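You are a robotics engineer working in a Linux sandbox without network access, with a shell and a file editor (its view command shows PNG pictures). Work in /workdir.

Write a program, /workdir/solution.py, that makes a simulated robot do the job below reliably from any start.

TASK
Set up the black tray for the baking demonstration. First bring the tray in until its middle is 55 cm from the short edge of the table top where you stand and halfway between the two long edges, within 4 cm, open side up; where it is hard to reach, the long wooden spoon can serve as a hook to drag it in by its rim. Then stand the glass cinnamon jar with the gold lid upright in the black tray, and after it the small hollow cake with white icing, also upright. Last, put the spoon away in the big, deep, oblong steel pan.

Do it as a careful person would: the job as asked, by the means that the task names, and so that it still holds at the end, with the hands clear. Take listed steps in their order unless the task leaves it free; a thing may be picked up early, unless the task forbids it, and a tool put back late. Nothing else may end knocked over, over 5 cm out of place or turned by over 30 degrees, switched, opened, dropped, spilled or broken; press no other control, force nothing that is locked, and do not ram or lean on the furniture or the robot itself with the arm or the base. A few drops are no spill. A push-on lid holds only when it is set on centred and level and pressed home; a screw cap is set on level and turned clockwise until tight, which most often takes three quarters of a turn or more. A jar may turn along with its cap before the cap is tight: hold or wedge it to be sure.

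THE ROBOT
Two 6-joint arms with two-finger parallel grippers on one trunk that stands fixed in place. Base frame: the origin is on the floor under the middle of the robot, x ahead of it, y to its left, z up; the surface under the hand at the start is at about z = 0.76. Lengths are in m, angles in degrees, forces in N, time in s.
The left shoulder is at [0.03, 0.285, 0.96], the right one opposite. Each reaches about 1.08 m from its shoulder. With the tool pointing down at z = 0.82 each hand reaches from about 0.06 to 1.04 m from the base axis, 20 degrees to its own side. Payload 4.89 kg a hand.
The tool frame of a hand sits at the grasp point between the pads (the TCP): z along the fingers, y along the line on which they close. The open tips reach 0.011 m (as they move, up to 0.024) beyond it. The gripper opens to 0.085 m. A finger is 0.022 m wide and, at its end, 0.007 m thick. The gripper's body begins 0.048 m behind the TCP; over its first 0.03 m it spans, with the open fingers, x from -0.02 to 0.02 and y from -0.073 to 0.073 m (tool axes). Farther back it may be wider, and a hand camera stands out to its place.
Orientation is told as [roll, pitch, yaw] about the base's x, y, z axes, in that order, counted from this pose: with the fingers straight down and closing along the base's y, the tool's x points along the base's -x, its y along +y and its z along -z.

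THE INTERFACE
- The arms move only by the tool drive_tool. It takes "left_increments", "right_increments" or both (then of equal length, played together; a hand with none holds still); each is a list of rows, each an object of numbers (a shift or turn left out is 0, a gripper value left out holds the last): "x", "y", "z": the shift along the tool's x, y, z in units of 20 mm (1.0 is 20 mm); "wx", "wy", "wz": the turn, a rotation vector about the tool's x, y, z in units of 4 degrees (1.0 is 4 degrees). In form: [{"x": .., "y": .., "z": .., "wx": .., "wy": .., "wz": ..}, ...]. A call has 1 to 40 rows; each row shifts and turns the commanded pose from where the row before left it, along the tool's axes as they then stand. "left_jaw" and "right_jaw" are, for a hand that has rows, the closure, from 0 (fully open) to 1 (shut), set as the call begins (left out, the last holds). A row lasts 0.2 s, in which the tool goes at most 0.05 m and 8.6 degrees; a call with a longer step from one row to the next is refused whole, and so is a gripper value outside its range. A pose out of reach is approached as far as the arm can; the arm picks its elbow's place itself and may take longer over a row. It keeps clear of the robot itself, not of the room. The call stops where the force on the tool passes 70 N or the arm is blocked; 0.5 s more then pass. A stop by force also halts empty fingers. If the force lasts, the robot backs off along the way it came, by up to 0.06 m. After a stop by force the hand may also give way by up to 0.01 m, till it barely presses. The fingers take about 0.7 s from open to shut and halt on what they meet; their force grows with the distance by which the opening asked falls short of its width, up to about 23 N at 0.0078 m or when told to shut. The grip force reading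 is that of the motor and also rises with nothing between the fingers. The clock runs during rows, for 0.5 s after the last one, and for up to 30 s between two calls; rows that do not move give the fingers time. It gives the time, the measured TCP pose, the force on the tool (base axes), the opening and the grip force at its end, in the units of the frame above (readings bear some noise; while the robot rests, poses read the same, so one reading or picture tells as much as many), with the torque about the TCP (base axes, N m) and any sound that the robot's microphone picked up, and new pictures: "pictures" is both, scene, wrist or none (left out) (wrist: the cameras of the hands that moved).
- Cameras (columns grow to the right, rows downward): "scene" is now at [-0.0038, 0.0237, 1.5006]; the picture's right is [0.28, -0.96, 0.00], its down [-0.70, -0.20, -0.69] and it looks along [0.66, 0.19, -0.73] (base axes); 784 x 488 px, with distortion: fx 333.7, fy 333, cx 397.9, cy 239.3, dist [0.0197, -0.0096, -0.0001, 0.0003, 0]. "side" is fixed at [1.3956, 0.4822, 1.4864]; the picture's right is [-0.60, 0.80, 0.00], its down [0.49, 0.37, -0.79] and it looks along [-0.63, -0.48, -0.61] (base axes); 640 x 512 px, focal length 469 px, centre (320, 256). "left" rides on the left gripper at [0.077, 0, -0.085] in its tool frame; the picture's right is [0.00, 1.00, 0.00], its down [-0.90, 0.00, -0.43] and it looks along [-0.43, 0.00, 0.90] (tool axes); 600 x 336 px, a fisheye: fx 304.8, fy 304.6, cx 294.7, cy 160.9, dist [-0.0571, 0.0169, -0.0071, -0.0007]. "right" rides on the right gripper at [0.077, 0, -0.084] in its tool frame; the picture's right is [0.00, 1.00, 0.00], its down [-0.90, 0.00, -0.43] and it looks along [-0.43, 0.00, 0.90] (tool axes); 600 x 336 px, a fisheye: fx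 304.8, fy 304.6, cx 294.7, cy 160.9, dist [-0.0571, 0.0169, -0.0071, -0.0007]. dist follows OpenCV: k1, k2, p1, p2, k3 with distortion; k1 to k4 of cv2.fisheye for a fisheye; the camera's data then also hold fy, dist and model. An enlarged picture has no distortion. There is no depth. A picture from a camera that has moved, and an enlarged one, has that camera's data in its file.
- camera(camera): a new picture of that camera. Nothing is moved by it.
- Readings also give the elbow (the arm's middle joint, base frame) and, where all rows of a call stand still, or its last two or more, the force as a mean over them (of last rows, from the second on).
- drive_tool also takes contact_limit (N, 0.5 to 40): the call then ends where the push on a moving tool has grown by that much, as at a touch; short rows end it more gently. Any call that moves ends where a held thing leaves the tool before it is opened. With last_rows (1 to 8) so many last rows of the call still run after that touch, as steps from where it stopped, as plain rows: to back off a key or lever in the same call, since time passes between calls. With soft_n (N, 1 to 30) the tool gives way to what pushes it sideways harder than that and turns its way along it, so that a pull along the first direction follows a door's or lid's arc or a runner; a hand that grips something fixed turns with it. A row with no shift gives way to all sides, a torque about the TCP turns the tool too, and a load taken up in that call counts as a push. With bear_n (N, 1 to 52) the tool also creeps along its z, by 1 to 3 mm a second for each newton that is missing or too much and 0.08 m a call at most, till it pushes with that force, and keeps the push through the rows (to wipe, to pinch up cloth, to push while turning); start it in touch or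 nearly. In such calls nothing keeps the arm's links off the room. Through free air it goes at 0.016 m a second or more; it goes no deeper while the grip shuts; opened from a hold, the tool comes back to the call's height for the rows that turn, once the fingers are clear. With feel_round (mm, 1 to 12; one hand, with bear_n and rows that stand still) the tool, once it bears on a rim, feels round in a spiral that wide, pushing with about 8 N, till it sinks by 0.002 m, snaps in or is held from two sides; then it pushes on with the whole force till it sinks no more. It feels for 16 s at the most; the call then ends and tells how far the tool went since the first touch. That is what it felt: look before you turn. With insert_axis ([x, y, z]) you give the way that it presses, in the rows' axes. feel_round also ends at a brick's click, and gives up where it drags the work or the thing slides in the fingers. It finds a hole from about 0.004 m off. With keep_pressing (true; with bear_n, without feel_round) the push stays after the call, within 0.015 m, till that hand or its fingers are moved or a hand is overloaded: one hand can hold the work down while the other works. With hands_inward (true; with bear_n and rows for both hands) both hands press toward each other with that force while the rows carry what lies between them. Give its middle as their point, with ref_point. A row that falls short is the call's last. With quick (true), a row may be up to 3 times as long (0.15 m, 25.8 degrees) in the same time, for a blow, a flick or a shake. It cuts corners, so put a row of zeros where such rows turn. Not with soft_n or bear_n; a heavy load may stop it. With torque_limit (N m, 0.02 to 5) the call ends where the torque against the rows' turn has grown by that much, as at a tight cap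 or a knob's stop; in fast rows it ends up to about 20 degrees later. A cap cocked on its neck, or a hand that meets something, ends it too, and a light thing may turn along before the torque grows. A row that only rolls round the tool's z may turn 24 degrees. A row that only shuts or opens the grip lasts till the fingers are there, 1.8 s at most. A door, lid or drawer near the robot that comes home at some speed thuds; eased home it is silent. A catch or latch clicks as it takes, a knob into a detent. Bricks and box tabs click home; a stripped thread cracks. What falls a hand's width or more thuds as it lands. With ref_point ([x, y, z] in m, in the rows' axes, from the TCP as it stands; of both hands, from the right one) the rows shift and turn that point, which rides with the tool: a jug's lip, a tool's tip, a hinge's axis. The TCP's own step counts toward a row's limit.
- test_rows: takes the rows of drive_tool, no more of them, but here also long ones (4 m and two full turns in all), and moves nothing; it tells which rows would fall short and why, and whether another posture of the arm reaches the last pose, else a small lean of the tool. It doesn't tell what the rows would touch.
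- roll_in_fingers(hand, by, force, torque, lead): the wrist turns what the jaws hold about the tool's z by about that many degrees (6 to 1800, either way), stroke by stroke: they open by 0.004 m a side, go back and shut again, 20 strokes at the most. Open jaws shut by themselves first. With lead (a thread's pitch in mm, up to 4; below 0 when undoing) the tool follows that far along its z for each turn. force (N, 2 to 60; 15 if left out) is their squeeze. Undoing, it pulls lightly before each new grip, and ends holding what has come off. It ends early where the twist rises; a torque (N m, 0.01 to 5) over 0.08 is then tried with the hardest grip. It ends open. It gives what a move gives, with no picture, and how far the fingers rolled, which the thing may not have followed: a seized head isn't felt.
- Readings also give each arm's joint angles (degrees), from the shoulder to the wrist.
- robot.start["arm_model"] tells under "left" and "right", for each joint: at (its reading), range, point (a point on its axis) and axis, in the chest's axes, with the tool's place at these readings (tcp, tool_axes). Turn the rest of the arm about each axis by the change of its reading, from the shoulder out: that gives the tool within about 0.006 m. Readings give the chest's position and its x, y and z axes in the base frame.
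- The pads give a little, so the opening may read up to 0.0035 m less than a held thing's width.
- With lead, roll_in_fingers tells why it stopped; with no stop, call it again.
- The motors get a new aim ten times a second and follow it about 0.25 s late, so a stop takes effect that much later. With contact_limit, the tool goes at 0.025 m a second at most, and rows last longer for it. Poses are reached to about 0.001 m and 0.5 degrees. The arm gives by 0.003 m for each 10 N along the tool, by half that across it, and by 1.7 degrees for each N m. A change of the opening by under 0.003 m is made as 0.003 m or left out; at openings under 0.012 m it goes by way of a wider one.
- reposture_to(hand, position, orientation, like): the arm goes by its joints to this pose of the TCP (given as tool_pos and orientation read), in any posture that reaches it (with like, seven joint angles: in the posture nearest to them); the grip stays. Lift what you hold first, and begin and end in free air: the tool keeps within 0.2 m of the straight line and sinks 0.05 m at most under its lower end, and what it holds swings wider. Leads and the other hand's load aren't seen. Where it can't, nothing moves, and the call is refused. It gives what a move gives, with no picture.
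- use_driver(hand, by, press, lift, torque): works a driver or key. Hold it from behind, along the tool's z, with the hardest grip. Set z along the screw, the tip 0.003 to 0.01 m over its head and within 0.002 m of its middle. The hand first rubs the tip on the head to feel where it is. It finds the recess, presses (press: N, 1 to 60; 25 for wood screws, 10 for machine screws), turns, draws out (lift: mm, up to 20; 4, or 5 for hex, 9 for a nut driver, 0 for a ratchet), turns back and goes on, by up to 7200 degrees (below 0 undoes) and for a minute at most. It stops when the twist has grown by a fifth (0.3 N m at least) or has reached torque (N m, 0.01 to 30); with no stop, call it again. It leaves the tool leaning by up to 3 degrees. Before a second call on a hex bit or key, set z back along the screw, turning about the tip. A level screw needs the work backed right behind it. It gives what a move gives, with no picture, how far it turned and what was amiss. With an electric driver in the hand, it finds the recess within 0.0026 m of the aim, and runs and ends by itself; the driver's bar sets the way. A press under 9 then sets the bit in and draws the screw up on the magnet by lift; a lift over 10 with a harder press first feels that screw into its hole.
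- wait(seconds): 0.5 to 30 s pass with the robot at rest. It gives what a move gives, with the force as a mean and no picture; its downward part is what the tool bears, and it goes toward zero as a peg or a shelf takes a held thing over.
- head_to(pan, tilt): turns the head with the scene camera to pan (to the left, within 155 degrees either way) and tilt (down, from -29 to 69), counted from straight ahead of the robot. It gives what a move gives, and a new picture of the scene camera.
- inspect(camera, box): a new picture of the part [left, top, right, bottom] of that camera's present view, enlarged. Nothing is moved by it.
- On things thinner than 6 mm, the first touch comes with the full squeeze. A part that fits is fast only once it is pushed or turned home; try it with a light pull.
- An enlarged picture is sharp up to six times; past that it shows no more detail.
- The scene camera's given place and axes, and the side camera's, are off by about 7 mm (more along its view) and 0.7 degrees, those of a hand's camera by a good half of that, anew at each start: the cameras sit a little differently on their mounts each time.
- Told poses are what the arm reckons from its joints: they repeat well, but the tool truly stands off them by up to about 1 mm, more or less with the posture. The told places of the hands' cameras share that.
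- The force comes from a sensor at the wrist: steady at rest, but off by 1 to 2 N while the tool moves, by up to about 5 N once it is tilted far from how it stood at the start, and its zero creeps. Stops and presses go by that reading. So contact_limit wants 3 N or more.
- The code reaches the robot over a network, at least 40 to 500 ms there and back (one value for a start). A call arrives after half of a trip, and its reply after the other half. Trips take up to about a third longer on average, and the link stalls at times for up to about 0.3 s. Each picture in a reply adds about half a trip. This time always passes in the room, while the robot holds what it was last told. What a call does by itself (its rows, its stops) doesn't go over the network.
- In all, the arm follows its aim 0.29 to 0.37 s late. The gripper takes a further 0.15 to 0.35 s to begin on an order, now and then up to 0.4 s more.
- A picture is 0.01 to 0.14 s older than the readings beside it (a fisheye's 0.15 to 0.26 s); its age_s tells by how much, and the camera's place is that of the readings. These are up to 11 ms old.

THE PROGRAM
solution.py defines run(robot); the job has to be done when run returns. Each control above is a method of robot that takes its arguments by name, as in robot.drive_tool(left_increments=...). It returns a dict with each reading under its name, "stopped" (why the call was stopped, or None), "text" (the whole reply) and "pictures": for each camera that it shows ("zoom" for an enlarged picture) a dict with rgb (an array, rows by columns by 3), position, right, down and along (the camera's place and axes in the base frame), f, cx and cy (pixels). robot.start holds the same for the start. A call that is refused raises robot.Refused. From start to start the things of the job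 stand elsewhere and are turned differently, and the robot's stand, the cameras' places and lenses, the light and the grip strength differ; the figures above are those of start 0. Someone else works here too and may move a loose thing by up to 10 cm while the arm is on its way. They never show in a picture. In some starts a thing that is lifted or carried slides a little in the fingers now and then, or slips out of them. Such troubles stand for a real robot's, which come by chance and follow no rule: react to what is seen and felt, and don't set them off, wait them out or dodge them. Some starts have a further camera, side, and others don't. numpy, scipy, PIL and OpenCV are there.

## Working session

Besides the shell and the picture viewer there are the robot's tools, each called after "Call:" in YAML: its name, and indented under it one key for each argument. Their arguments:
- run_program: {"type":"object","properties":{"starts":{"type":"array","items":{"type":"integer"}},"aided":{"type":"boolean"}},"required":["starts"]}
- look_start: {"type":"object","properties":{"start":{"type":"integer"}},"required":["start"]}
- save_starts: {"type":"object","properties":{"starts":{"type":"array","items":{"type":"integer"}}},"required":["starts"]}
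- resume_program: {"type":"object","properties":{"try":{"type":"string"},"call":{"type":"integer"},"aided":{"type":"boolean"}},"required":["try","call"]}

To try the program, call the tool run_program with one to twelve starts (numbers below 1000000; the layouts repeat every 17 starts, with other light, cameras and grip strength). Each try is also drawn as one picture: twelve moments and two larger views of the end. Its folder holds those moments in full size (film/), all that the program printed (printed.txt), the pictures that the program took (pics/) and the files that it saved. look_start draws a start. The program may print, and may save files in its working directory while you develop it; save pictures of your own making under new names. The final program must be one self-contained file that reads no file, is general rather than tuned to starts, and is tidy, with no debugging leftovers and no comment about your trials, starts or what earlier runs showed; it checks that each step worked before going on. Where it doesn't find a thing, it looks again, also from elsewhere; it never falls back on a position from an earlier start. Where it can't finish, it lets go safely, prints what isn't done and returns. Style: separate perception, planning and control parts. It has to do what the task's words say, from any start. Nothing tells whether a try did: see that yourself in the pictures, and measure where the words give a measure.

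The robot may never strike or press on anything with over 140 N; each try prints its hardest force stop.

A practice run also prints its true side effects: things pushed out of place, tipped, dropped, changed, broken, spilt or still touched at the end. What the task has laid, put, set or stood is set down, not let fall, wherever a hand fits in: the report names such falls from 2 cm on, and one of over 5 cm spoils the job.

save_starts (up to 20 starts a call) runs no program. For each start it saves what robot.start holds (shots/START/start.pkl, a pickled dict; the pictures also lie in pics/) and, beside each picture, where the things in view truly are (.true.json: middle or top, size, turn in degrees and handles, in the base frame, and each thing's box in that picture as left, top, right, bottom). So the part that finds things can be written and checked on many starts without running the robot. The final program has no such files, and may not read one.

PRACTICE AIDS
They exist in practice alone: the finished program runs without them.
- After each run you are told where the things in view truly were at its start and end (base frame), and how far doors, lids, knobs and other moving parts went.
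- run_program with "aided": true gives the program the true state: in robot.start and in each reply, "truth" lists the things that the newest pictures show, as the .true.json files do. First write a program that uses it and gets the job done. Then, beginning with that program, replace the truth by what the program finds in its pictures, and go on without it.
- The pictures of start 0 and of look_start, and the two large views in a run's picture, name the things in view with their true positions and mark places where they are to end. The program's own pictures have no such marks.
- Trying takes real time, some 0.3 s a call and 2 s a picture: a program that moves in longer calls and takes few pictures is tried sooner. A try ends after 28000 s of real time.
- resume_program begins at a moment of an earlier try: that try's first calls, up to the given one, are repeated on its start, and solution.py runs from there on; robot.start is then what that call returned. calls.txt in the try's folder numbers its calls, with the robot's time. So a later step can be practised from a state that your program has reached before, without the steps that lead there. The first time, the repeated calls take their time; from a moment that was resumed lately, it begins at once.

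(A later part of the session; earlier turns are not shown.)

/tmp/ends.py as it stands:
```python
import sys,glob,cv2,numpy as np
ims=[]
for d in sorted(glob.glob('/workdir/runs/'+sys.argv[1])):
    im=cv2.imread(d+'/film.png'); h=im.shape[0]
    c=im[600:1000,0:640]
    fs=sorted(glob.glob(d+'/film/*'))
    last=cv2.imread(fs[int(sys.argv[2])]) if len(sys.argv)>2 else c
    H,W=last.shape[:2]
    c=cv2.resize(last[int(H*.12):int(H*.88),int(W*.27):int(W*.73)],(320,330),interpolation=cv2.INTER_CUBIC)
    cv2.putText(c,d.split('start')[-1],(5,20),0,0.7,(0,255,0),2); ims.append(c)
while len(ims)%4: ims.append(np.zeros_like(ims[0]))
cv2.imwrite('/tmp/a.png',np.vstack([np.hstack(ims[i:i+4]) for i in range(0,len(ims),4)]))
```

Call:
run_program:
  starts: [200,201,202,203,204,205,206,207,208,209,210,211]

```text
start 200: the program ran to its end; ended at 322 s after 125 calls; force stops 0; side effects: none; picture: runs/023_start200/film.png
truly, at the start (base frame, m): black tray middle [0.871, 0.178, 0.791], turned -86.0 degrees; skirted table top top [1.145, 0.1, 0.76], turned -180.0 degrees; sealed cinnamon jar middle [0.624, -0.126, 0.807], turned 169.0 degrees; mini iced cake middle [0.832, -0.193, 0.802], turned 155.0 degrees; wooden spoon middle [0.578, 0.25, 0.768], turned -90.0 degrees; deep steel pan middle [0.4, -0.03, 0.814], turned -90.0 degrees; lidded tub lid middle [0.485, 0.35, 0.824], turned -175.0 degrees; lidded tub middle [0.485, 0.35, 0.793], turned -175.0 degrees; steel tray middle [0.4, -0.03, 0.78], turned -90.0 degrees
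truly, at the end (base frame, m): black tray middle [0.793, 0.099, 0.791], turned -86.0 degrees; skirted table top top [1.145, 0.1, 0.76], turned -180.0 degrees; sealed cinnamon jar middle [0.787, 0.156, 0.813], turned 174.0 degrees; mini iced cake middle [0.797, 0.038, 0.808], turned -172.0 degrees; wooden spoon middle [0.4, -0.03, 0.776], turned -125.0 degrees; deep steel pan middle [0.4, -0.03, 0.814], turned -90.0 degrees; lidded tub lid middle [0.485, 0.35, 0.824], turned -175.0 degrees; lidded tub middle [0.485, 0.35, 0.793], turned -175.0 degrees
The tray is in, jar and cake stand in it, and the spoon lies in the pan.

start 201: the program ran to its end; ended at 348 s after 149 calls; force stops 0; side effects: none; picture: runs/023_start201/film.png
truly, at the start (base frame, m): black tray middle [1.037, -0.261, 0.791], turned 93.0 degrees; skirted table top top [1.163, -0.456, 0.76], turned 135.0 degrees; sealed cinnamon jar middle [0.576, -0.272, 0.807], turned -47.0 degrees; mini iced cake middle [1.025, -0.593, 0.802], turned -70.0 degrees; wooden spoon middle [0.868, 0.051, 0.768], turned -135.0 degrees; deep steel pan middle [0.544, -0.021, 0.814], turned -135.0 degrees; steel tray middle [0.544, -0.021, 0.78], turned -135.0 degrees
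truly, at the end (base frame, m): black tray middle [0.915, -0.204, 0.791], turned 63.0 degrees; skirted table top top [1.163, -0.456, 0.76], turned 135.0 degrees; sealed cinnamon jar middle [0.942, -0.151, 0.813], turned -65.0 degrees; mini iced cake middle [0.887, -0.257, 0.808], turned -9.0 degrees; wooden spoon middle [0.545, -0.021, 0.776], turned -100.0 degrees; deep steel pan middle [0.545, -0.022, 0.814], turned -135.0 degrees
Trouble: the jar slipped out of the fingers. Looking again.
The tray is in, jar and cake stand in it, and the spoon lies in the pan.

start 202: the program ran to its end; ended at 389 s after 167 calls; force stops 0; side effects: none; picture: runs/023_start202/film.png
truly, at the start (base frame, m): black tray middle [0.865, 0.119, 0.791], turned -178.0 degrees; skirted table top top [1.145, 0.05, 0.76], turned 180.0 degrees; sealed cinnamon jar middle [0.67, -0.223, 0.807], turned 152.0 degrees; mini iced cake middle [0.949, -0.245, 0.803], turned -115.0 degrees; wooden spoon middle [0.578, 0.2, 0.768], turned -90.0 degrees; deep steel pan middle [0.4, -0.08, 0.814], turned -90.0 degrees; lidded tub lid middle [0.485, 0.3, 0.824], turned -175.0 degrees; lidded tub middle [0.485, 0.3, 0.793], turned -175.0 degrees; steel tray middle [0.4, -0.08, 0.78], turned -90.0 degrees
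truly, at the end (base frame, m): black tray middle [0.792, 0.048, 0.791], turned -178.0 degrees; skirted table top top [1.145, 0.05, 0.76], turned 180.0 degrees; sealed cinnamon jar middle [0.729, 0.045, 0.813], turned -155.0 degrees; mini iced cake middle [0.849, 0.048, 0.808], turned -65.0 degrees; wooden spoon middle [0.399, -0.08, 0.776], turned -125.0 degrees; deep steel pan middle [0.399, -0.08, 0.814], turned -90.0 degrees; lidded tub lid middle [0.485, 0.3, 0.824], turned -175.0 degrees; lidded tub middle [0.485, 0.3, 0.793], turned -175.0 degrees
Trouble: the spoon slipped out of the fingers. Looking again.
Trouble: the spoon slipped out of the fingers. Looking again.
The tray is in, jar and cake stand in it, and the spoon lies in the pan.

start 203: the program ran to its end; ended at 346 s after 130 calls; force stops 0; side effects: none; picture: runs/023_start203/film.png
truly, at the start (base frame, m): black tray middle [0.989, 0.09, 0.791], turned 93.0 degrees; skirted table top top [1.145, 0.0, 0.76], turned 180.0 degrees; sealed cinnamon jar middle [0.596, -0.275, 0.807], turned 29.0 degrees; mini iced cake middle [0.926, -0.228, 0.802], turned -36.0 degrees; wooden spoon middle [0.578, 0.15, 0.768], turned -90.0 degrees; deep steel pan middle [0.4, -0.13, 0.814], turned -90.0 degrees; lidded tub lid middle [0.485, 0.25, 0.824], turned -175.0 degrees; lidded tub middle [0.485, 0.25, 0.793], turned -175.0 degrees; steel tray middle [0.4, -0.13, 0.78], turned -90.0 degrees
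truly, at the end (base frame, m): black tray middle [0.793, -0.002, 0.791], turned 93.0 degrees; skirted table top top [1.145, 0.0, 0.76], turned 180.0 degrees; sealed cinnamon jar middle [0.788, 0.057, 0.813], turned 34.0 degrees; mini iced cake middle [0.793, -0.064, 0.808], turned -1.0 degrees; wooden spoon middle [0.4, -0.129, 0.776], turned -125.0 degrees; deep steel pan middle [0.4, -0.13, 0.814], turned -90.0 degrees; lidded tub lid middle [0.485, 0.25, 0.824], turned -175.0 degrees; lidded tub middle [0.485, 0.25, 0.793], turned -175.0 degrees
The tray is in, jar and cake stand in it, and the spoon lies in the pan.

start 204: the program ran to its end; ended at 280 s after 125 calls; force stops 0; side effects: none; picture: runs/023_start204/film.png
truly, at the start (base frame, m): black tray middle [1.016, -0.014, 0.791], turned -156.0 degrees; skirted table top top [1.145, 0.0, 0.76], turned 180.0 degrees; sealed cinnamon jar middle [0.705, -0.294, 0.808], turned -38.0 degrees; mini iced cake middle [0.93, -0.294, 0.802], turned -152.0 degrees; wooden spoon middle [0.578, 0.15, 0.768], turned -90.0 degrees; deep steel pan middle [0.4, -0.13, 0.814], turned -90.0 degrees; lidded tub lid middle [0.485, 0.25, 0.824], turned -175.0 degrees; lidded tub middle [0.485, 0.25, 0.793], turned -175.0 degrees; steel tray middle [0.4, -0.13, 0.78], turned -90.0 degrees
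truly, at the end (base frame, m): black tray middle [0.794, 0.001, 0.791], turned -127.0 degrees; skirted table top top [1.145, 0.0, 0.76], turned 180.0 degrees; sealed cinnamon jar middle [0.828, 0.048, 0.813], turned 16.0 degrees; mini iced cake middle [0.758, -0.05, 0.808], turned -157.0 degrees; wooden spoon middle [0.401, -0.131, 0.776], turned -126.0 degrees; deep steel pan middle [0.399, -0.13, 0.814], turned -90.0 degrees; lidded tub lid middle [0.485, 0.25, 0.824], turned -175.0 degrees; lidded tub middle [0.485, 0.25, 0.793], turned -175.0 degrees
The tray is in, jar and cake stand in it, and the spoon lies in the pan.

start 205: the program ran to its end; ended at 288 s after 125 calls; force stops 0; side effects: none; picture: runs/023_start205/film.png
truly, at the start (base frame, m): black tray middle [1.029, 0.128, 0.791], turned -4.0 degrees; skirted table top top [1.145, 0.1, 0.76], turned 180.0 degrees; sealed cinnamon jar middle [0.658, -0.14, 0.807], turned -50.0 degrees; mini iced cake middle [1.065, -0.177, 0.802], turned -143.0 degrees; wooden spoon middle [0.578, 0.25, 0.768], turned -90.0 degrees; deep steel pan middle [0.4, -0.03, 0.814], turned -90.0 degrees; lidded tub lid middle [0.485, 0.35, 0.824], turned -175.0 degrees; lidded tub middle [0.485, 0.35, 0.793], turned -175.0 degrees; steel tray middle [0.4, -0.03, 0.78], turned -90.0 degrees
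truly, at the end (base frame, m): black tray middle [0.793, 0.101, 0.791], turned -4.0 degrees; skirted table top top [1.145, 0.1, 0.76], turned 180.0 degrees; sealed cinnamon jar middle [0.734, 0.106, 0.813], turned -24.0 degrees; mini iced cake middle [0.849, 0.062, 0.808], turned -103.0 degrees; wooden spoon middle [0.4, -0.029, 0.776], turned -125.0 degrees; deep steel pan middle [0.4, -0.03, 0.814], turned -90.0 degrees; lidded tub lid middle [0.485, 0.35, 0.824], turned -175.0 degrees; lidded tub middle [0.485, 0.35, 0.793], turned -175.0 degrees
The tray is in, jar and cake stand in it, and the spoon lies in the pan.

start 206: the program ran to its end; ended at 294 s after 127 calls; force stops 0; side effects: none; picture: runs/023_start206/film.png
truly, at the start (base frame, m): black tray middle [0.95, 0.09, 0.791], turned 179.0 degrees; skirted table top top [1.145, 0.0, 0.76], turned 180.0 degrees; sealed cinnamon jar middle [0.702, -0.248, 0.808], turned -179.0 degrees; mini iced cake middle [0.97, -0.23, 0.802], turned -180.0 degrees; wooden spoon middle [0.578, 0.15, 0.768], turned -90.0 degrees; deep steel pan middle [0.4, -0.13, 0.814], turned -90.0 degrees; lidded tub lid middle [0.485, 0.25, 0.824], turned -175.0 degrees; lidded tub middle [0.485, 0.25, 0.793], turned -175.0 degrees; steel tray middle [0.4, -0.13, 0.78], turned -90.0 degrees
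truly, at the end (base frame, m): black tray middle [0.789, 0.0, 0.791], turned 180.0 degrees; skirted table top top [1.145, 0.0, 0.76], turned 180.0 degrees; sealed cinnamon jar middle [0.73, -0.002, 0.813], turned -179.0 degrees; mini iced cake middle [0.852, 0.004, 0.808], turned -135.0 degrees; wooden spoon middle [0.399, -0.129, 0.776], turned -125.0 degrees; deep steel pan middle [0.4, -0.13, 0.814], turned -90.0 degrees; lidded tub lid middle [0.485, 0.25, 0.824], turned -175.0 degrees; lidded tub middle [0.485, 0.25, 0.793], turned -175.0 degrees
The tray is in, jar and cake stand in it, and the spoon lies in the pan.

start 207: the program ran to its end; ended at 301 s after 125 calls; force stops 0; side effects: none; picture: runs/023_start207/film.png
truly, at the start (base frame, m): black tray middle [0.958, 0.094, 0.791], turned 159.0 degrees; skirted table top top [1.145, 0.1, 0.76], turned 180.0 degrees; sealed cinnamon jar middle [0.653, -0.152, 0.807], turned 45.0 degrees; mini iced cake middle [1.109, -0.181, 0.802], turned -69.0 degrees; wooden spoon middle [0.578, 0.25, 0.768], turned -90.0 degrees; deep steel pan middle [0.4, -0.03, 0.814], turned -90.0 degrees; lidded tub lid middle [0.485, 0.35, 0.824], turned -175.0 degrees; lidded tub middle [0.485, 0.35, 0.793], turned -175.0 degrees
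truly, at the end (base frame, m): black tray middle [0.791, 0.101, 0.791], turned 159.0 degrees; skirted table top top [1.145, 0.1, 0.76], turned 180.0 degrees; sealed cinnamon jar middle [0.733, 0.122, 0.813], turned 83.0 degrees; mini iced cake middle [0.845, 0.078, 0.808], turned -31.0 degrees; wooden spoon middle [0.399, -0.029, 0.776], turned -125.0 degrees; deep steel pan middle [0.4, -0.03, 0.814], turned -90.0 degrees; lidded tub lid middle [0.485, 0.35, 0.824], turned -175.0 degrees; lidded tub middle [0.485, 0.35, 0.793], turned -175.0 degrees
The tray is in, jar and cake stand in it, and the spoon lies in the pan.

start 208: the program ran to its end; ended at 321 s after 131 calls; force stops 0; side effects: none; picture: runs/023_start208/film.png
truly, at the start (base frame, m): black tray middle [0.981, 0.142, 0.791], turned 178.0 degrees; skirted table top top [1.195, 0.1, 0.76], turned 180.0 degrees; sealed cinnamon jar middle [0.77, -0.117, 0.809], turned -160.0 degrees; mini iced cake middle [0.871, -0.196, 0.803], turned 150.0 degrees; wooden spoon middle [0.628, 0.25, 0.768], turned -90.0 degrees; deep steel pan middle [0.45, -0.03, 0.814], turned -90.0 degrees; lidded tub lid middle [0.535, 0.35, 0.824], turned -175.0 degrees; steel tray middle [0.45, -0.03, 0.78], turned -90.0 degrees; lidded tub middle [0.535, 0.35, 0.793], turned -175.0 degrees
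truly, at the end (base frame, m): black tray middle [0.842, 0.099, 0.791], turned 178.0 degrees; skirted table top top [1.195, 0.1, 0.76], turned 180.0 degrees; sealed cinnamon jar middle [0.78, 0.097, 0.813], turned -116.0 degrees; mini iced cake middle [0.9, 0.058, 0.808], turned -148.0 degrees; wooden spoon middle [0.45, -0.029, 0.776], turned -125.0 degrees; deep steel pan middle [0.45, -0.03, 0.814], turned -90.0 degrees; lidded tub lid middle [0.535, 0.35, 0.824], turned -175.0 degrees; lidded tub middle [0.535, 0.35, 0.793], turned -175.0 degrees
The tray is in, jar and cake stand in it, and the spoon lies in the pan.

start 209: the program ran to its end; ended at 302 s after 130 calls; force stops 0; side effects: none; picture: runs/023_start209/film.png
truly, at the start (base frame, m): black tray middle [0.996, -0.38, 0.791], turned -26.0 degrees; skirted table top top [1.092, -0.527, 0.76], turned 135.0 degrees; sealed cinnamon jar middle [0.542, -0.367, 0.807], turned -116.0 degrees; mini iced cake middle [0.924, -0.746, 0.802], turned -91.0 degrees; wooden spoon middle [0.797, -0.02, 0.768], turned -135.0 degrees; deep steel pan middle [0.474, -0.092, 0.814], turned -135.0 degrees; steel tray middle [0.474, -0.092, 0.78], turned -135.0 degrees; lidded tub lid middle [0.803, 0.117, 0.824], turned 140.0 degrees; lidded tub middle [0.803, 0.117, 0.793], turned 140.0 degrees
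truly, at the end (base frame, m): black tray middle [0.844, -0.277, 0.791], turned -41.0 degrees; skirted table top top [1.092, -0.527, 0.76], turned 135.0 degrees; sealed cinnamon jar middle [0.797, -0.236, 0.813], turned -81.0 degrees; mini iced cake middle [0.888, -0.317, 0.808], turned -57.0 degrees; wooden spoon middle [0.473, -0.092, 0.776], turned -99.0 degrees; deep steel pan middle [0.475, -0.093, 0.814], turned -135.0 degrees
The tray is in, jar and cake stand in it, and the spoon lies in the pan.

start 210: the program ran to its end; ended at 311 s after 141 calls; force stops 0; side effects: none; picture: runs/023_start210/film.png
truly, at the start (base frame, m): black tray middle [0.881, 0.202, 0.791], turned -10.0 degrees; skirted table top top [1.145, 0.1, 0.76], turned 180.0 degrees; sealed cinnamon jar middle [0.587, -0.143, 0.807], turned 135.0 degrees; mini iced cake middle [0.814, -0.194, 0.803], turned 89.0 degrees; wooden spoon middle [0.578, 0.25, 0.768], turned -90.0 degrees; deep steel pan middle [0.4, -0.03, 0.814], turned -90.0 degrees; lidded tub lid middle [0.485, 0.35, 0.824], turned -175.0 degrees; steel tray middle [0.4, -0.03, 0.78], turned -90.0 degrees; lidded tub middle [0.485, 0.35, 0.793], turned -175.0 degrees
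truly, at the end (base frame, m): black tray middle [0.795, 0.102, 0.791], turned -10.0 degrees; skirted table top top [1.145, 0.1, 0.76], turned 180.0 degrees; sealed cinnamon jar middle [0.735, 0.113, 0.813], turned 168.0 degrees; mini iced cake middle [0.851, 0.09, 0.808], turned 123.0 degrees; wooden spoon middle [0.4, -0.03, 0.776], turned -125.0 degrees; deep steel pan middle [0.4, -0.03, 0.814], turned -90.0 degrees; lidded tub lid middle [0.485, 0.35, 0.824], turned -175.0 degrees; lidded tub middle [0.485, 0.35, 0.793], turned -175.0 degrees
Trouble: the jar slipped out of the fingers. Looking again.
The tray is in, jar and cake stand in it, and the spoon lies in the pan.

start 211: the program ran to its end; ended at 348 s after 144 calls; force stops 0; side effects: none; picture: runs/023_start211/film.png
truly, at the start (base frame, m): black tray middle [1.086, 0.218, 0.791], turned 44.0 degrees; skirted table top top [1.145, 0.2, 0.76], turned 180.0 degrees; sealed cinnamon jar middle [0.645, -0.086, 0.807], turned 43.0 degrees; mini iced cake middle [1.023, -0.079, 0.802], turned -40.0 degrees; wooden spoon middle [0.578, 0.35, 0.768], turned -90.0 degrees; deep steel pan middle [0.4, 0.07, 0.814], turned -90.0 degrees; lidded tub lid middle [0.485, 0.45, 0.824], turned -175.0 degrees; lidded tub middle [0.485, 0.45, 0.793], turned -175.0 degrees; steel tray middle [0.4, 0.07, 0.78], turned -90.0 degrees
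truly, at the end (base frame, m): black tray middle [0.791, 0.201, 0.791], turned 43.0 degrees; skirted table top top [1.145, 0.2, 0.76], turned 180.0 degrees; sealed cinnamon jar middle [0.836, 0.242, 0.813], turned 91.0 degrees; mini iced cake middle [0.749, 0.16, 0.808], turned -9.0 degrees; wooden spoon middle [0.4, 0.071, 0.776], turned -125.0 degrees; deep steel pan middle [0.4, 0.07, 0.814], turned -90.0 degrees; lidded tub lid middle [0.485, 0.45, 0.824], turned -175.0 degrees; lidded tub middle [0.485, 0.45, 0.793], turned -175.0 degrees
Trouble: the spoon slipped out of the fingers. Looking again.
The tray is in, jar and cake stand in it, and the spoon lies in the pan.
```

Call:
run_program:
  starts: [212,213,214,215,216,225,227,230,232,237,241,247]

```text
start 212: the program ran to its end; ended at 263 s after 123 calls; force stops 0; side effects: none; picture: runs/024_start212/film.png
truly, at the start (base frame, m): black tray middle [1.013, -0.03, 0.791], turned -109.0 degrees; skirted table top top [1.145, -0.1, 0.76], turned -180.0 degrees; sealed cinnamon jar middle [0.66, -0.344, 0.807], turned -95.0 degrees; mini iced cake middle [1.015, -0.373, 0.802], turned -29.0 degrees; wooden spoon middle [0.578, 0.05, 0.768], turned -90.0 degrees; deep steel pan middle [0.4, -0.23, 0.814], turned -90.0 degrees; lidded tub lid middle [0.485, 0.15, 0.824], turned -175.0 degrees; lidded tub middle [0.485, 0.15, 0.793], turned -175.0 degrees; steel tray middle [0.4, -0.23, 0.78], turned -90.0 degrees
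truly, at the end (base frame, m): black tray middle [0.797, -0.099, 0.791], turned -109.0 degrees; skirted table top top [1.145, -0.1, 0.76], turned -180.0 degrees; sealed cinnamon jar middle [0.815, -0.043, 0.813], turned -80.0 degrees; mini iced cake middle [0.776, -0.155, 0.808], turned 21.0 degrees; wooden spoon middle [0.4, -0.228, 0.776], turned -125.0 degrees; deep steel pan middle [0.4, -0.23, 0.814], turned -90.0 degrees
The tray is in, jar and cake stand in it, and the spoon lies in the pan.

start 213: the program ran to its end; ended at 285 s after 125 calls; force stops 0; side effects: none; picture: runs/024_start213/film.png
truly, at the start (base frame, m): black tray middle [0.877, 0.078, 0.791], turned -20.0 degrees; skirted table top top [1.145, 0.1, 0.76], turned 180.0 degrees; sealed cinnamon jar middle [0.705, -0.192, 0.808], turned -32.0 degrees; mini iced cake middle [1.012, -0.146, 0.804], turned 69.0 degrees; wooden spoon middle [0.578, 0.25, 0.768], turned -90.0 degrees; deep steel pan middle [0.4, -0.03, 0.814], turned -90.0 degrees; lidded tub lid middle [0.485, 0.35, 0.824], turned -175.0 degrees; lidded tub middle [0.485, 0.35, 0.793], turned -175.0 degrees; steel tray middle [0.4, -0.03, 0.78], turned -90.0 degrees
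truly, at the end (base frame, m): black tray middle [0.793, 0.1, 0.791], turned -21.0 degrees; skirted table top top [1.145, 0.1, 0.76], turned 180.0 degrees; sealed cinnamon jar middle [0.736, 0.123, 0.813], turned 7.0 degrees; mini iced cake middle [0.835, 0.045, 0.808], turned 108.0 degrees; wooden spoon middle [0.4, -0.03, 0.776], turned -125.0 degrees; deep steel pan middle [0.4, -0.03, 0.814], turned -90.0 degrees; lidded tub lid middle [0.485, 0.35, 0.824], turned -175.0 degrees; lidded tub middle [0.485, 0.35, 0.793], turned -175.0 degrees
The tray is in, jar and cake stand in it, and the spoon lies in the pan.

start 214: the program ran to its end; ended at 306 s after 128 calls; force stops 0; side effects: none; picture: runs/024_start214/film.png
truly, at the start (base frame, m): black tray middle [0.996, 0.02, 0.791], turned -169.0 degrees; skirted table top top [1.145, 0.0, 0.76], turned 180.0 degrees; sealed cinnamon jar middle [0.8, -0.237, 0.809], turned 163.0 degrees; mini iced cake middle [1.068, -0.289, 0.802], turned -59.0 degrees; wooden spoon middle [0.578, 0.15, 0.768], turned -90.0 degrees; deep steel pan middle [0.4, -0.13, 0.814], turned -90.0 degrees; lidded tub lid middle [0.485, 0.25, 0.824], turned -175.0 degrees; lidded tub middle [0.485, 0.25, 0.793], turned -175.0 degrees; steel tray middle [0.4, -0.13, 0.78], turned -90.0 degrees
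truly, at the end (base frame, m): black tray middle [0.792, -0.001, 0.791], turned -169.0 degrees; skirted table top top [1.145, 0.0, 0.76], turned 180.0 degrees; sealed cinnamon jar middle [0.73, -0.013, 0.813], turned -171.0 degrees; mini iced cake middle [0.871, 0.015, 0.808], turned -20.0 degrees; wooden spoon middle [0.4, -0.13, 0.776], turned -125.0 degrees; deep steel pan middle [0.4, -0.13, 0.814], turned -90.0 degrees; lidded tub lid middle [0.485, 0.25, 0.824], turned -175.0 degrees; lidded tub middle [0.485, 0.25, 0.793], turned -175.0 degrees
The tray is in, jar and cake stand in it, and the spoon lies in the pan.

start 215: the program ran to its end; ended at 303 s after 125 calls; force stops 0; side effects: none; picture: runs/024_start215/film.png
truly, at the start (base frame, m): black tray middle [1.005, 0.149, 0.791], turned -175.0 degrees; skirted table top top [1.145, 0.1, 0.76], turned 180.0 degrees; sealed cinnamon jar middle [0.589, -0.191, 0.807], turned 115.0 degrees; mini iced cake middle [0.898, -0.204, 0.802], turned -101.0 degrees; wooden spoon middle [0.578, 0.25, 0.768], turned -90.0 degrees; deep steel pan middle [0.4, -0.03, 0.814], turned -90.0 degrees; lidded tub lid middle [0.485, 0.35, 0.824], turned -175.0 degrees; lidded tub middle [0.485, 0.35, 0.793], turned -175.0 degrees; steel tray middle [0.4, -0.03, 0.78], turned -90.0 degrees
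truly, at the end (base frame, m): black tray middle [0.794, 0.102, 0.791], turned -175.0 degrees; skirted table top top [1.145, 0.1, 0.76], turned 180.0 degrees; sealed cinnamon jar middle [0.733, 0.095, 0.813], turned 121.0 degrees; mini iced cake middle [0.853, 0.106, 0.808], turned -52.0 degrees; wooden spoon middle [0.399, -0.029, 0.776], turned -125.0 degrees; deep steel pan middle [0.4, -0.03, 0.814], turned -90.0 degrees; lidded tub lid middle [0.485, 0.35, 0.824], turned -175.0 degrees; lidded tub middle [0.485, 0.35, 0.793], turned -175.0 degrees
The tray is in, jar and cake stand in it, and the spoon lies in the pan.

start 216: the program ran to its end; ended at 293 s after 123 calls; force stops 0; side effects: none; picture: runs/024_start216/film.png
truly, at the start (base frame, m): black tray middle [0.964, -0.058, 0.791], turned 96.0 degrees; skirted table top top [1.195, -0.05, 0.76], turned -180.0 degrees; sealed cinnamon jar middle [0.693, -0.3, 0.807], turned 163.0 degrees; mini iced cake middle [1.099, -0.351, 0.802], turned -20.0 degrees; wooden spoon middle [0.628, 0.1, 0.768], turned -90.0 degrees; deep steel pan middle [0.45, -0.18, 0.814], turned -90.0 degrees; lidded tub lid middle [0.535, 0.2, 0.824], turned -175.0 degrees; lidded tub middle [0.535, 0.2, 0.793], turned -175.0 degrees; steel tray middle [0.45, -0.18, 0.78], turned -90.0 degrees
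truly, at the end (base frame, m): black tray middle [0.845, -0.048, 0.791], turned 96.0 degrees; skirted table top top [1.195, -0.05, 0.76], turned -180.0 degrees; sealed cinnamon jar middle [0.836, 0.011, 0.813], turned -123.0 degrees; mini iced cake middle [0.849, -0.108, 0.808], turned 32.0 degrees; wooden spoon middle [0.45, -0.18, 0.776], turned -125.0 degrees; deep steel pan middle [0.45, -0.18, 0.814], turned -90.0 degrees; lidded tub lid middle [0.535, 0.2, 0.824], turned -175.0 degrees
The tray is in, jar and cake stand in it, and the spoon lies in the pan.

start 225: the program ran to its end; ended at 345 s after 129 calls; force stops 0; side effects: none; picture: runs/024_start225/film.png
truly, at the start (base frame, m): black tray middle [0.981, 0.142, 0.791], turned 178.0 degrees; skirted table top top [1.195, 0.1, 0.76], turned 180.0 degrees; sealed cinnamon jar middle [0.77, -0.117, 0.809], turned -160.0 degrees; mini iced cake middle [0.871, -0.196, 0.803], turned 150.0 degrees; wooden spoon middle [0.628, 0.25, 0.768], turned -90.0 degrees; deep steel pan middle [0.45, -0.03, 0.814], turned -90.0 degrees; lidded tub lid middle [0.535, 0.35, 0.824], turned -175.0 degrees; lidded tub middle [0.535, 0.35, 0.793], turned -175.0 degrees; steel tray middle [0.45, -0.03, 0.78], turned -90.0 degrees
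truly, at the end (base frame, m): black tray middle [0.845, 0.097, 0.791], turned 178.0 degrees; skirted table top top [1.195, 0.1, 0.76], turned 180.0 degrees; sealed cinnamon jar middle [0.781, 0.098, 0.813], turned -117.0 degrees; mini iced cake middle [0.9, 0.059, 0.808], turned -150.0 degrees; wooden spoon middle [0.45, -0.029, 0.776], turned -125.0 degrees; deep steel pan middle [0.45, -0.03, 0.814], turned -90.0 degrees; lidded tub lid middle [0.535, 0.35, 0.824], turned -175.0 degrees; lidded tub middle [0.535, 0.35, 0.793], turned -175.0 degrees
The tray is in, jar and cake stand in it, and the spoon lies in the pan.

start 227: the program ran to its end; ended at 293 s after 129 calls; force stops 0; side effects: none; picture: runs/024_start227/film.png
truly, at the start (base frame, m): black tray middle [0.881, 0.202, 0.791], turned -10.0 degrees; skirted table top top [1.145, 0.1, 0.76], turned -180.0 degrees; sealed cinnamon jar middle [0.587, -0.143, 0.807], turned 135.0 degrees; mini iced cake middle [0.814, -0.193, 0.803], turned 89.0 degrees; wooden spoon middle [0.578, 0.25, 0.768], turned -90.0 degrees; deep steel pan middle [0.4, -0.03, 0.814], turned -90.0 degrees; lidded tub lid middle [0.485, 0.35, 0.824], turned -175.0 degrees; lidded tub middle [0.485, 0.35, 0.793], turned -175.0 degrees; steel tray middle [0.4, -0.03, 0.78], turned -90.0 degrees
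truly, at the end (base frame, m): black tray middle [0.791, 0.098, 0.791], turned -11.0 degrees; skirted table top top [1.145, 0.1, 0.76], turned -180.0 degrees; sealed cinnamon jar middle [0.729, 0.107, 0.813], turned 140.0 degrees; mini iced cake middle [0.848, 0.087, 0.808], turned 124.0 degrees; wooden spoon middle [0.399, -0.03, 0.776], turned -125.0 degrees; deep steel pan middle [0.4, -0.03, 0.814], turned -90.0 degrees; lidded tub lid middle [0.485, 0.35, 0.824], turned -175.0 degrees; lidded tub middle [0.485, 0.35, 0.793], turned -175.0 degrees
The tray is in, jar and cake stand in it, and the spoon lies in the pan.

start 230: the program ran to its end; ended at 294 s after 125 calls; force stops 0; side effects: none; picture: runs/024_start230/film.png
truly, at the start (base frame, m): black tray middle [0.877, 0.078, 0.791], turned -20.0 degrees; skirted table top top [1.145, 0.1, 0.76], turned 180.0 degrees; sealed cinnamon jar middle [0.705, -0.192, 0.808], turned -32.0 degrees; mini iced cake middle [1.012, -0.146, 0.804], turned 69.0 degrees; wooden spoon middle [0.578, 0.25, 0.768], turned -90.0 degrees; deep steel pan middle [0.4, -0.03, 0.814], turned -90.0 degrees; lidded tub lid middle [0.485, 0.35, 0.824], turned -175.0 degrees; lidded tub middle [0.485, 0.35, 0.793], turned -175.0 degrees
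truly, at the end (base frame, m): black tray middle [0.794, 0.102, 0.791], turned -21.0 degrees; skirted table top top [1.145, 0.1, 0.76], turned 180.0 degrees; sealed cinnamon jar middle [0.737, 0.127, 0.813], turned 8.0 degrees; mini iced cake middle [0.834, 0.05, 0.808], turned 108.0 degrees; wooden spoon middle [0.4, -0.028, 0.776], turned -125.0 degrees; deep steel pan middle [0.4, -0.03, 0.814], turned -90.0 degrees; lidded tub lid middle [0.485, 0.35, 0.824], turned -175.0 degrees; lidded tub middle [0.485, 0.35, 0.793], turned -175.0 degrees
The tray is in, jar and cake stand in it, and the spoon lies in the pan.

start 232: the program ran to its end; ended at 295 s after 134 calls; force stops 0; side effects: none; picture: runs/024_start232/film.png
truly, at the start (base frame, m): black tray middle [1.005, 0.149, 0.791], turned -175.0 degrees; skirted table top top [1.145, 0.1, 0.76], turned 180.0 degrees; sealed cinnamon jar middle [0.589, -0.191, 0.807], turned 115.0 degrees; mini iced cake middle [0.898, -0.204, 0.802], turned -101.0 degrees; wooden spoon middle [0.578, 0.25, 0.768], turned -90.0 degrees; deep steel pan middle [0.4, -0.03, 0.814], turned -90.0 degrees; lidded tub lid middle [0.485, 0.35, 0.824], turned -175.0 degrees; lidded tub middle [0.485, 0.35, 0.793], turned -175.0 degrees
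truly, at the end (base frame, m): black tray middle [0.794, 0.1, 0.791], turned -175.0 degrees; skirted table top top [1.145, 0.1, 0.76], turned 180.0 degrees; sealed cinnamon jar middle [0.733, 0.094, 0.813], turned 134.0 degrees; mini iced cake middle [0.854, 0.105, 0.808], turned -52.0 degrees; wooden spoon middle [0.4, -0.03, 0.776], turned -125.0 degrees; deep steel pan middle [0.4, -0.03, 0.814], turned -90.0 degrees; lidded tub lid middle [0.485, 0.35, 0.824], turned -175.0 degrees; lidded tub middle [0.485, 0.35, 0.793], turned -175.0 degrees
Trouble: the jar isn't where it was. Looking again.
The tray is in, jar and cake stand in it, and the spoon lies in the pan.

start 237: the program ran to its end; ended at 334 s after 127 calls; force stops 0; side effects: none; picture: runs/024_start237/film.png
truly, at the start (base frame, m): black tray middle [0.989, 0.09, 0.791], turned 93.0 degrees; skirted table top top [1.145, 0.0, 0.76], turned 180.0 degrees; sealed cinnamon jar middle [0.596, -0.275, 0.807], turned 29.0 degrees; mini iced cake middle [0.926, -0.228, 0.802], turned -36.0 degrees; wooden spoon middle [0.578, 0.15, 0.768], turned -90.0 degrees; deep steel pan middle [0.4, -0.13, 0.814], turned -90.0 degrees; lidded tub lid middle [0.485, 0.25, 0.824], turned -175.0 degrees; lidded tub middle [0.485, 0.25, 0.793], turned -175.0 degrees; steel tray middle [0.4, -0.13, 0.78], turned -90.0 degrees
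truly, at the end (base frame, m): black tray middle [0.792, 0.002, 0.791], turned 93.0 degrees; skirted table top top [1.145, 0.0, 0.76], turned 180.0 degrees; sealed cinnamon jar middle [0.787, 0.061, 0.813], turned 39.0 degrees; mini iced cake middle [0.794, -0.057, 0.808], turned -2.0 degrees; wooden spoon middle [0.4, -0.129, 0.776], turned -125.0 degrees; deep steel pan middle [0.4, -0.13, 0.814], turned -90.0 degrees; lidded tub lid middle [0.485, 0.25, 0.824], turned -175.0 degrees; lidded tub middle [0.485, 0.25, 0.793], turned -175.0 degrees
The tray is in, jar and cake stand in it, and the spoon lies in the pan.

start 241: the program ran to its end; ended at 347 s after 144 calls; force stops 0; side effects: none; picture: runs/024_start241/film.png
truly, at the start (base frame, m): black tray middle [0.958, 0.094, 0.791], turned 159.0 degrees; skirted table top top [1.145, 0.1, 0.76], turned 180.0 degrees; sealed cinnamon jar middle [0.653, -0.152, 0.807], turned 45.0 degrees; mini iced cake middle [1.109, -0.181, 0.802], turned -69.0 degrees; wooden spoon middle [0.578, 0.25, 0.768], turned -90.0 degrees; deep steel pan middle [0.4, -0.03, 0.814], turned -90.0 degrees; lidded tub lid middle [0.485, 0.35, 0.824], turned -175.0 degrees; lidded tub middle [0.485, 0.35, 0.793], turned -175.0 degrees; steel tray middle [0.4, -0.03, 0.78], turned -90.0 degrees
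truly, at the end (base frame, m): black tray middle [0.794, 0.1, 0.791], turned 158.0 degrees; skirted table top top [1.145, 0.1, 0.76], turned 180.0 degrees; sealed cinnamon jar middle [0.736, 0.121, 0.813], turned 67.0 degrees; mini iced cake middle [0.849, 0.079, 0.808], turned -31.0 degrees; wooden spoon middle [0.4, -0.03, 0.776], turned -125.0 degrees; deep steel pan middle [0.4, -0.03, 0.814], turned -90.0 degrees; lidded tub lid middle [0.485, 0.35, 0.824], turned -175.0 degrees; lidded tub middle [0.485, 0.35, 0.793], turned -175.0 degrees
Trouble: the jar slipped out of the fingers. Looking again.
The tray is in, jar and cake stand in it, and the spoon lies in the pan.

start 247: the program ran to its end; ended at 278 s after 123 calls; force stops 0; side effects: none; picture: runs/024_start247/film.png
truly, at the start (base frame, m): black tray middle [0.877, 0.078, 0.791], turned -20.0 degrees; skirted table top top [1.145, 0.1, 0.76], turned 180.0 degrees; sealed cinnamon jar middle [0.705, -0.192, 0.808], turned -32.0 degrees; mini iced cake middle [1.012, -0.146, 0.804], turned 69.0 degrees; wooden spoon middle [0.578, 0.25, 0.768], turned -90.0 degrees; deep steel pan middle [0.4, -0.03, 0.814], turned -90.0 degrees; lidded tub lid middle [0.485, 0.35, 0.824], turned -175.0 degrees; lidded tub middle [0.485, 0.35, 0.793], turned -175.0 degrees
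truly, at the end (base frame, m): black tray middle [0.793, 0.102, 0.791], turned -20.0 degrees; skirted table top top [1.145, 0.1, 0.76], turned 180.0 degrees; sealed cinnamon jar middle [0.738, 0.123, 0.813], turned -53.0 degrees; mini iced cake middle [0.835, 0.048, 0.808], turned 107.0 degrees; wooden spoon middle [0.399, -0.029, 0.776], turned -125.0 degrees; deep steel pan middle [0.4, -0.03, 0.814], turned -90.0 degrees; lidded tub lid middle [0.485, 0.35, 0.824], turned -175.0 degrees; lidded tub middle [0.485, 0.35, 0.793], turned -175.0 degrees
The tray is in, jar and cake stand in it, and the spoon lies in the pan.
```

```bash
cd /workdir && cmp solution.py /tmp/final_v1.py && cmp solution.py runs/024_start247/solution.py && echo same && for d in runs/02[0-4]_*; do t=$(grep Trouble $d/printed.txt | sed 's/Trouble: //;s/. Looking again.//' | tr '\n' ';'); [ -n "$t" ] && echo "$d: $t"; done; ls -d runs/02[0-4]_* | wc -l; python /tmp/ends.py '024_*' 11; python - <<'E'
import glob,cv2,numpy as np
ims=[]
for d in sorted(glob.glob('/workdir/runs/02[1-3]_*')):
    im=cv2.imread(sorted(glob.glob(d+'/film/*'))[-1]); H,W=im.shape[:2]
    c=cv2.resize(im[int(H*.2):int(H*.8),int(W*.33):int(W*.72)],(213,200),interpolation=cv2.INTER_AREA)
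    cv2.putText(c,d.split('start')[-1],(3,14),0,0.5,(0,255,0),1); ims.append(c)
cv2.imwrite('/tmp/b.png',np.vstack([np.hstack(ims[i:i+6]) for i in range(0,36,6)]))
E
```

```text
same
runs/020_start108: the jar slipped out of the fingers;the jar isn't where it was;
runs/020_start109: the jar slid in the fingers or met something;
runs/020_start110: the cake slid in the fingers or met something;
runs/021_start116: the jar isn't where it was;
runs/021_start117: the jar slipped out of the fingers;
runs/021_start122: the spoon slipped out of the fingers;
runs/021_start139: the jar slid in the fingers or met something;
runs/023_start201: the jar slipped out of the fingers;
runs/023_start202: the spoon slipped out of the fingers;the spoon slipped out of the fingers;
runs/023_start210: the jar slipped out of the fingers;
runs/023_start211: the spoon slipped out of the fingers;
runs/024_start232: the jar isn't where it was;
runs/024_start241: the jar slipped out of the fingers;
60
```

View /tmp/a.png

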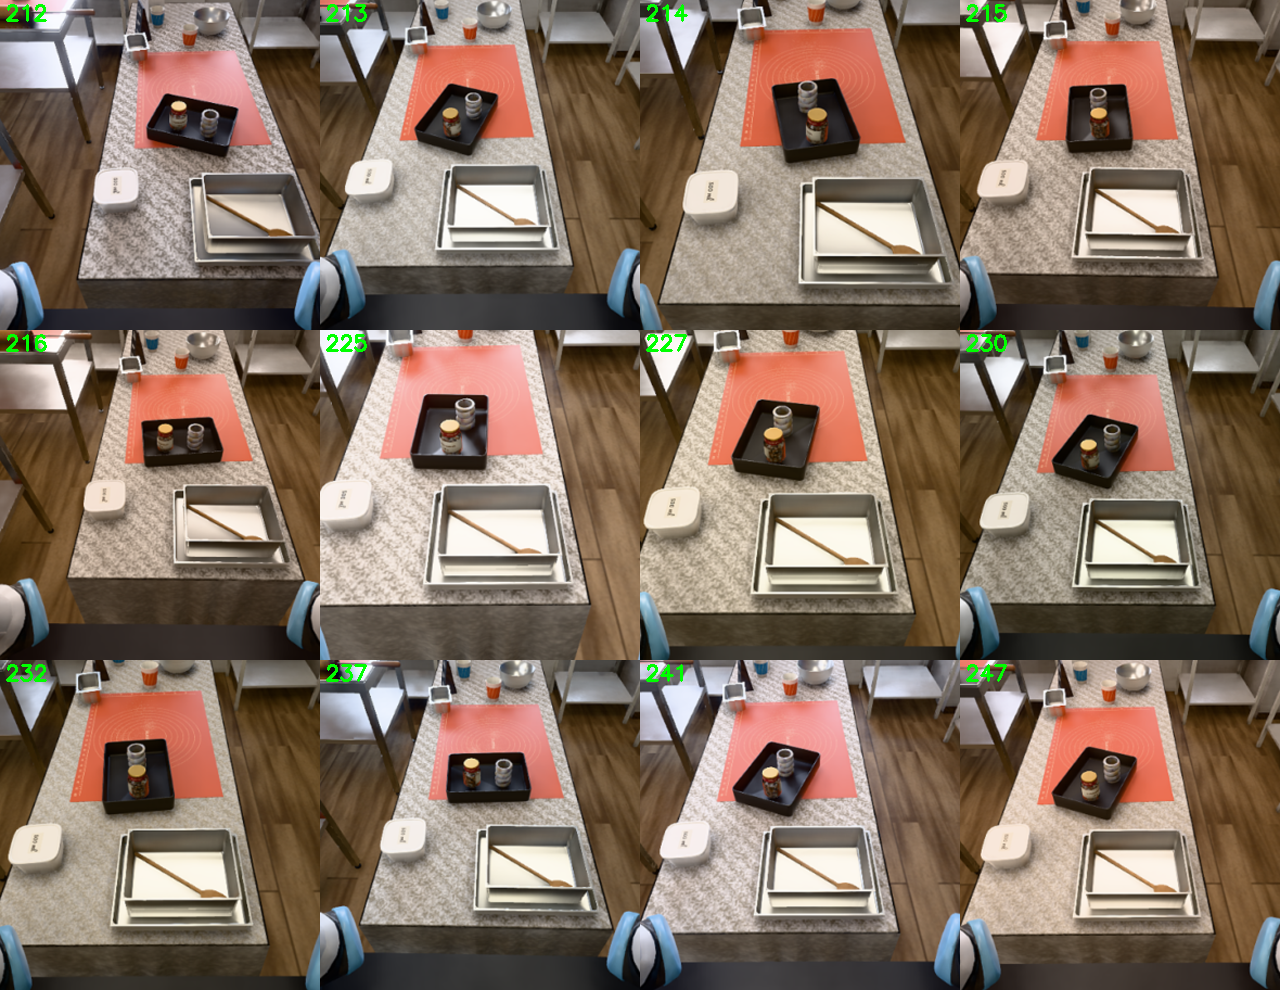

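View /tmp/b.png

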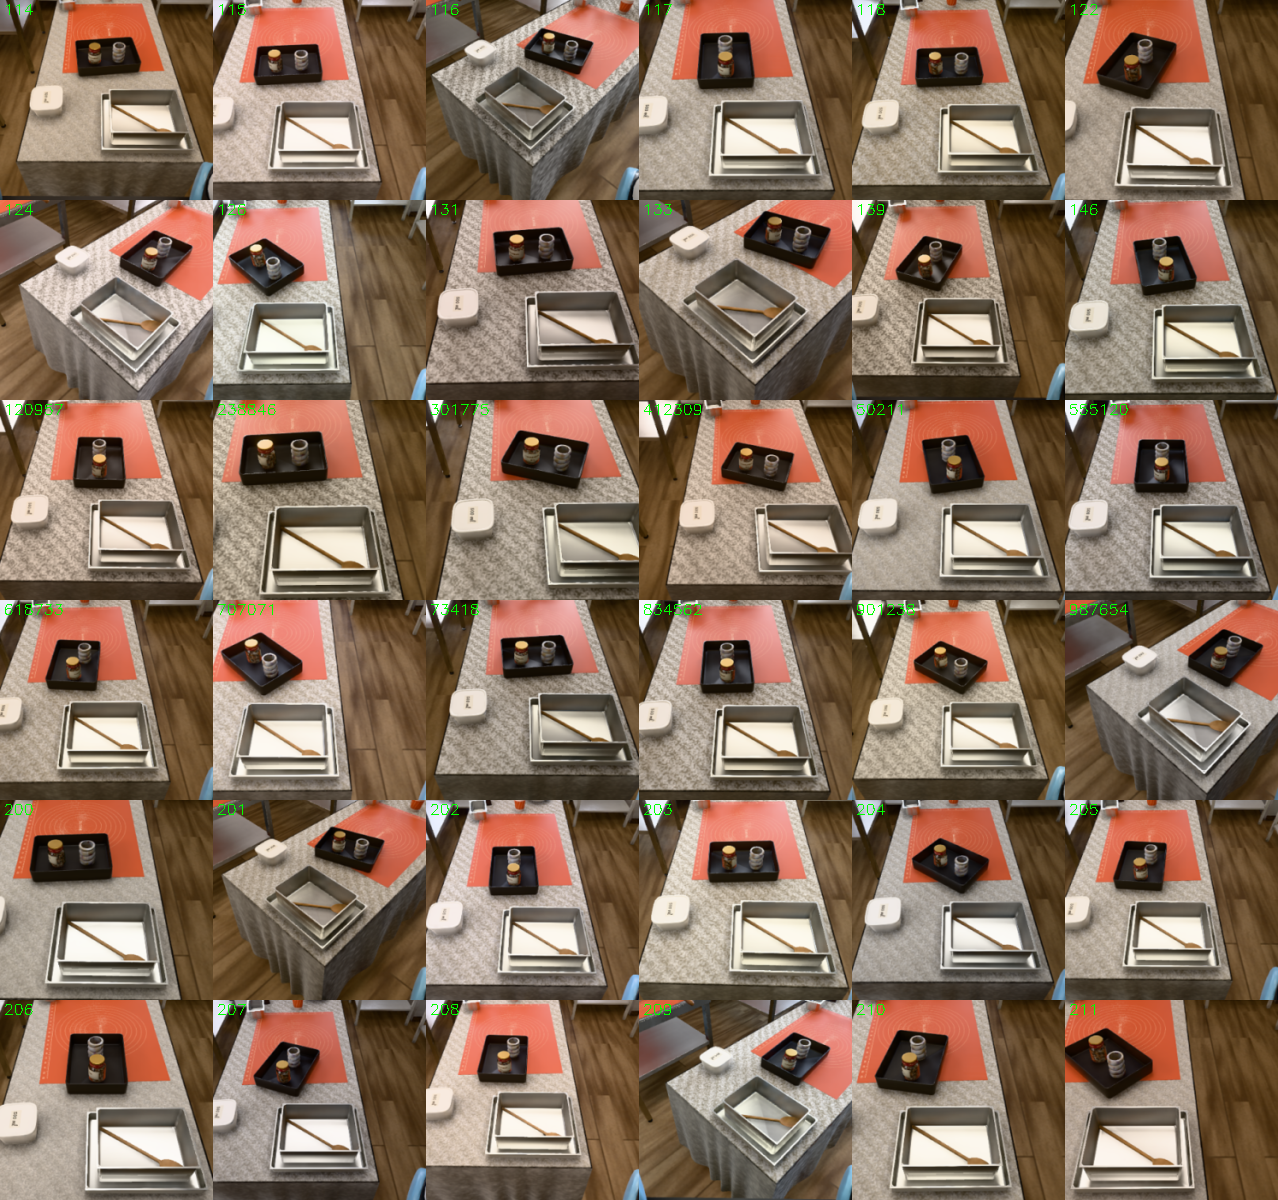

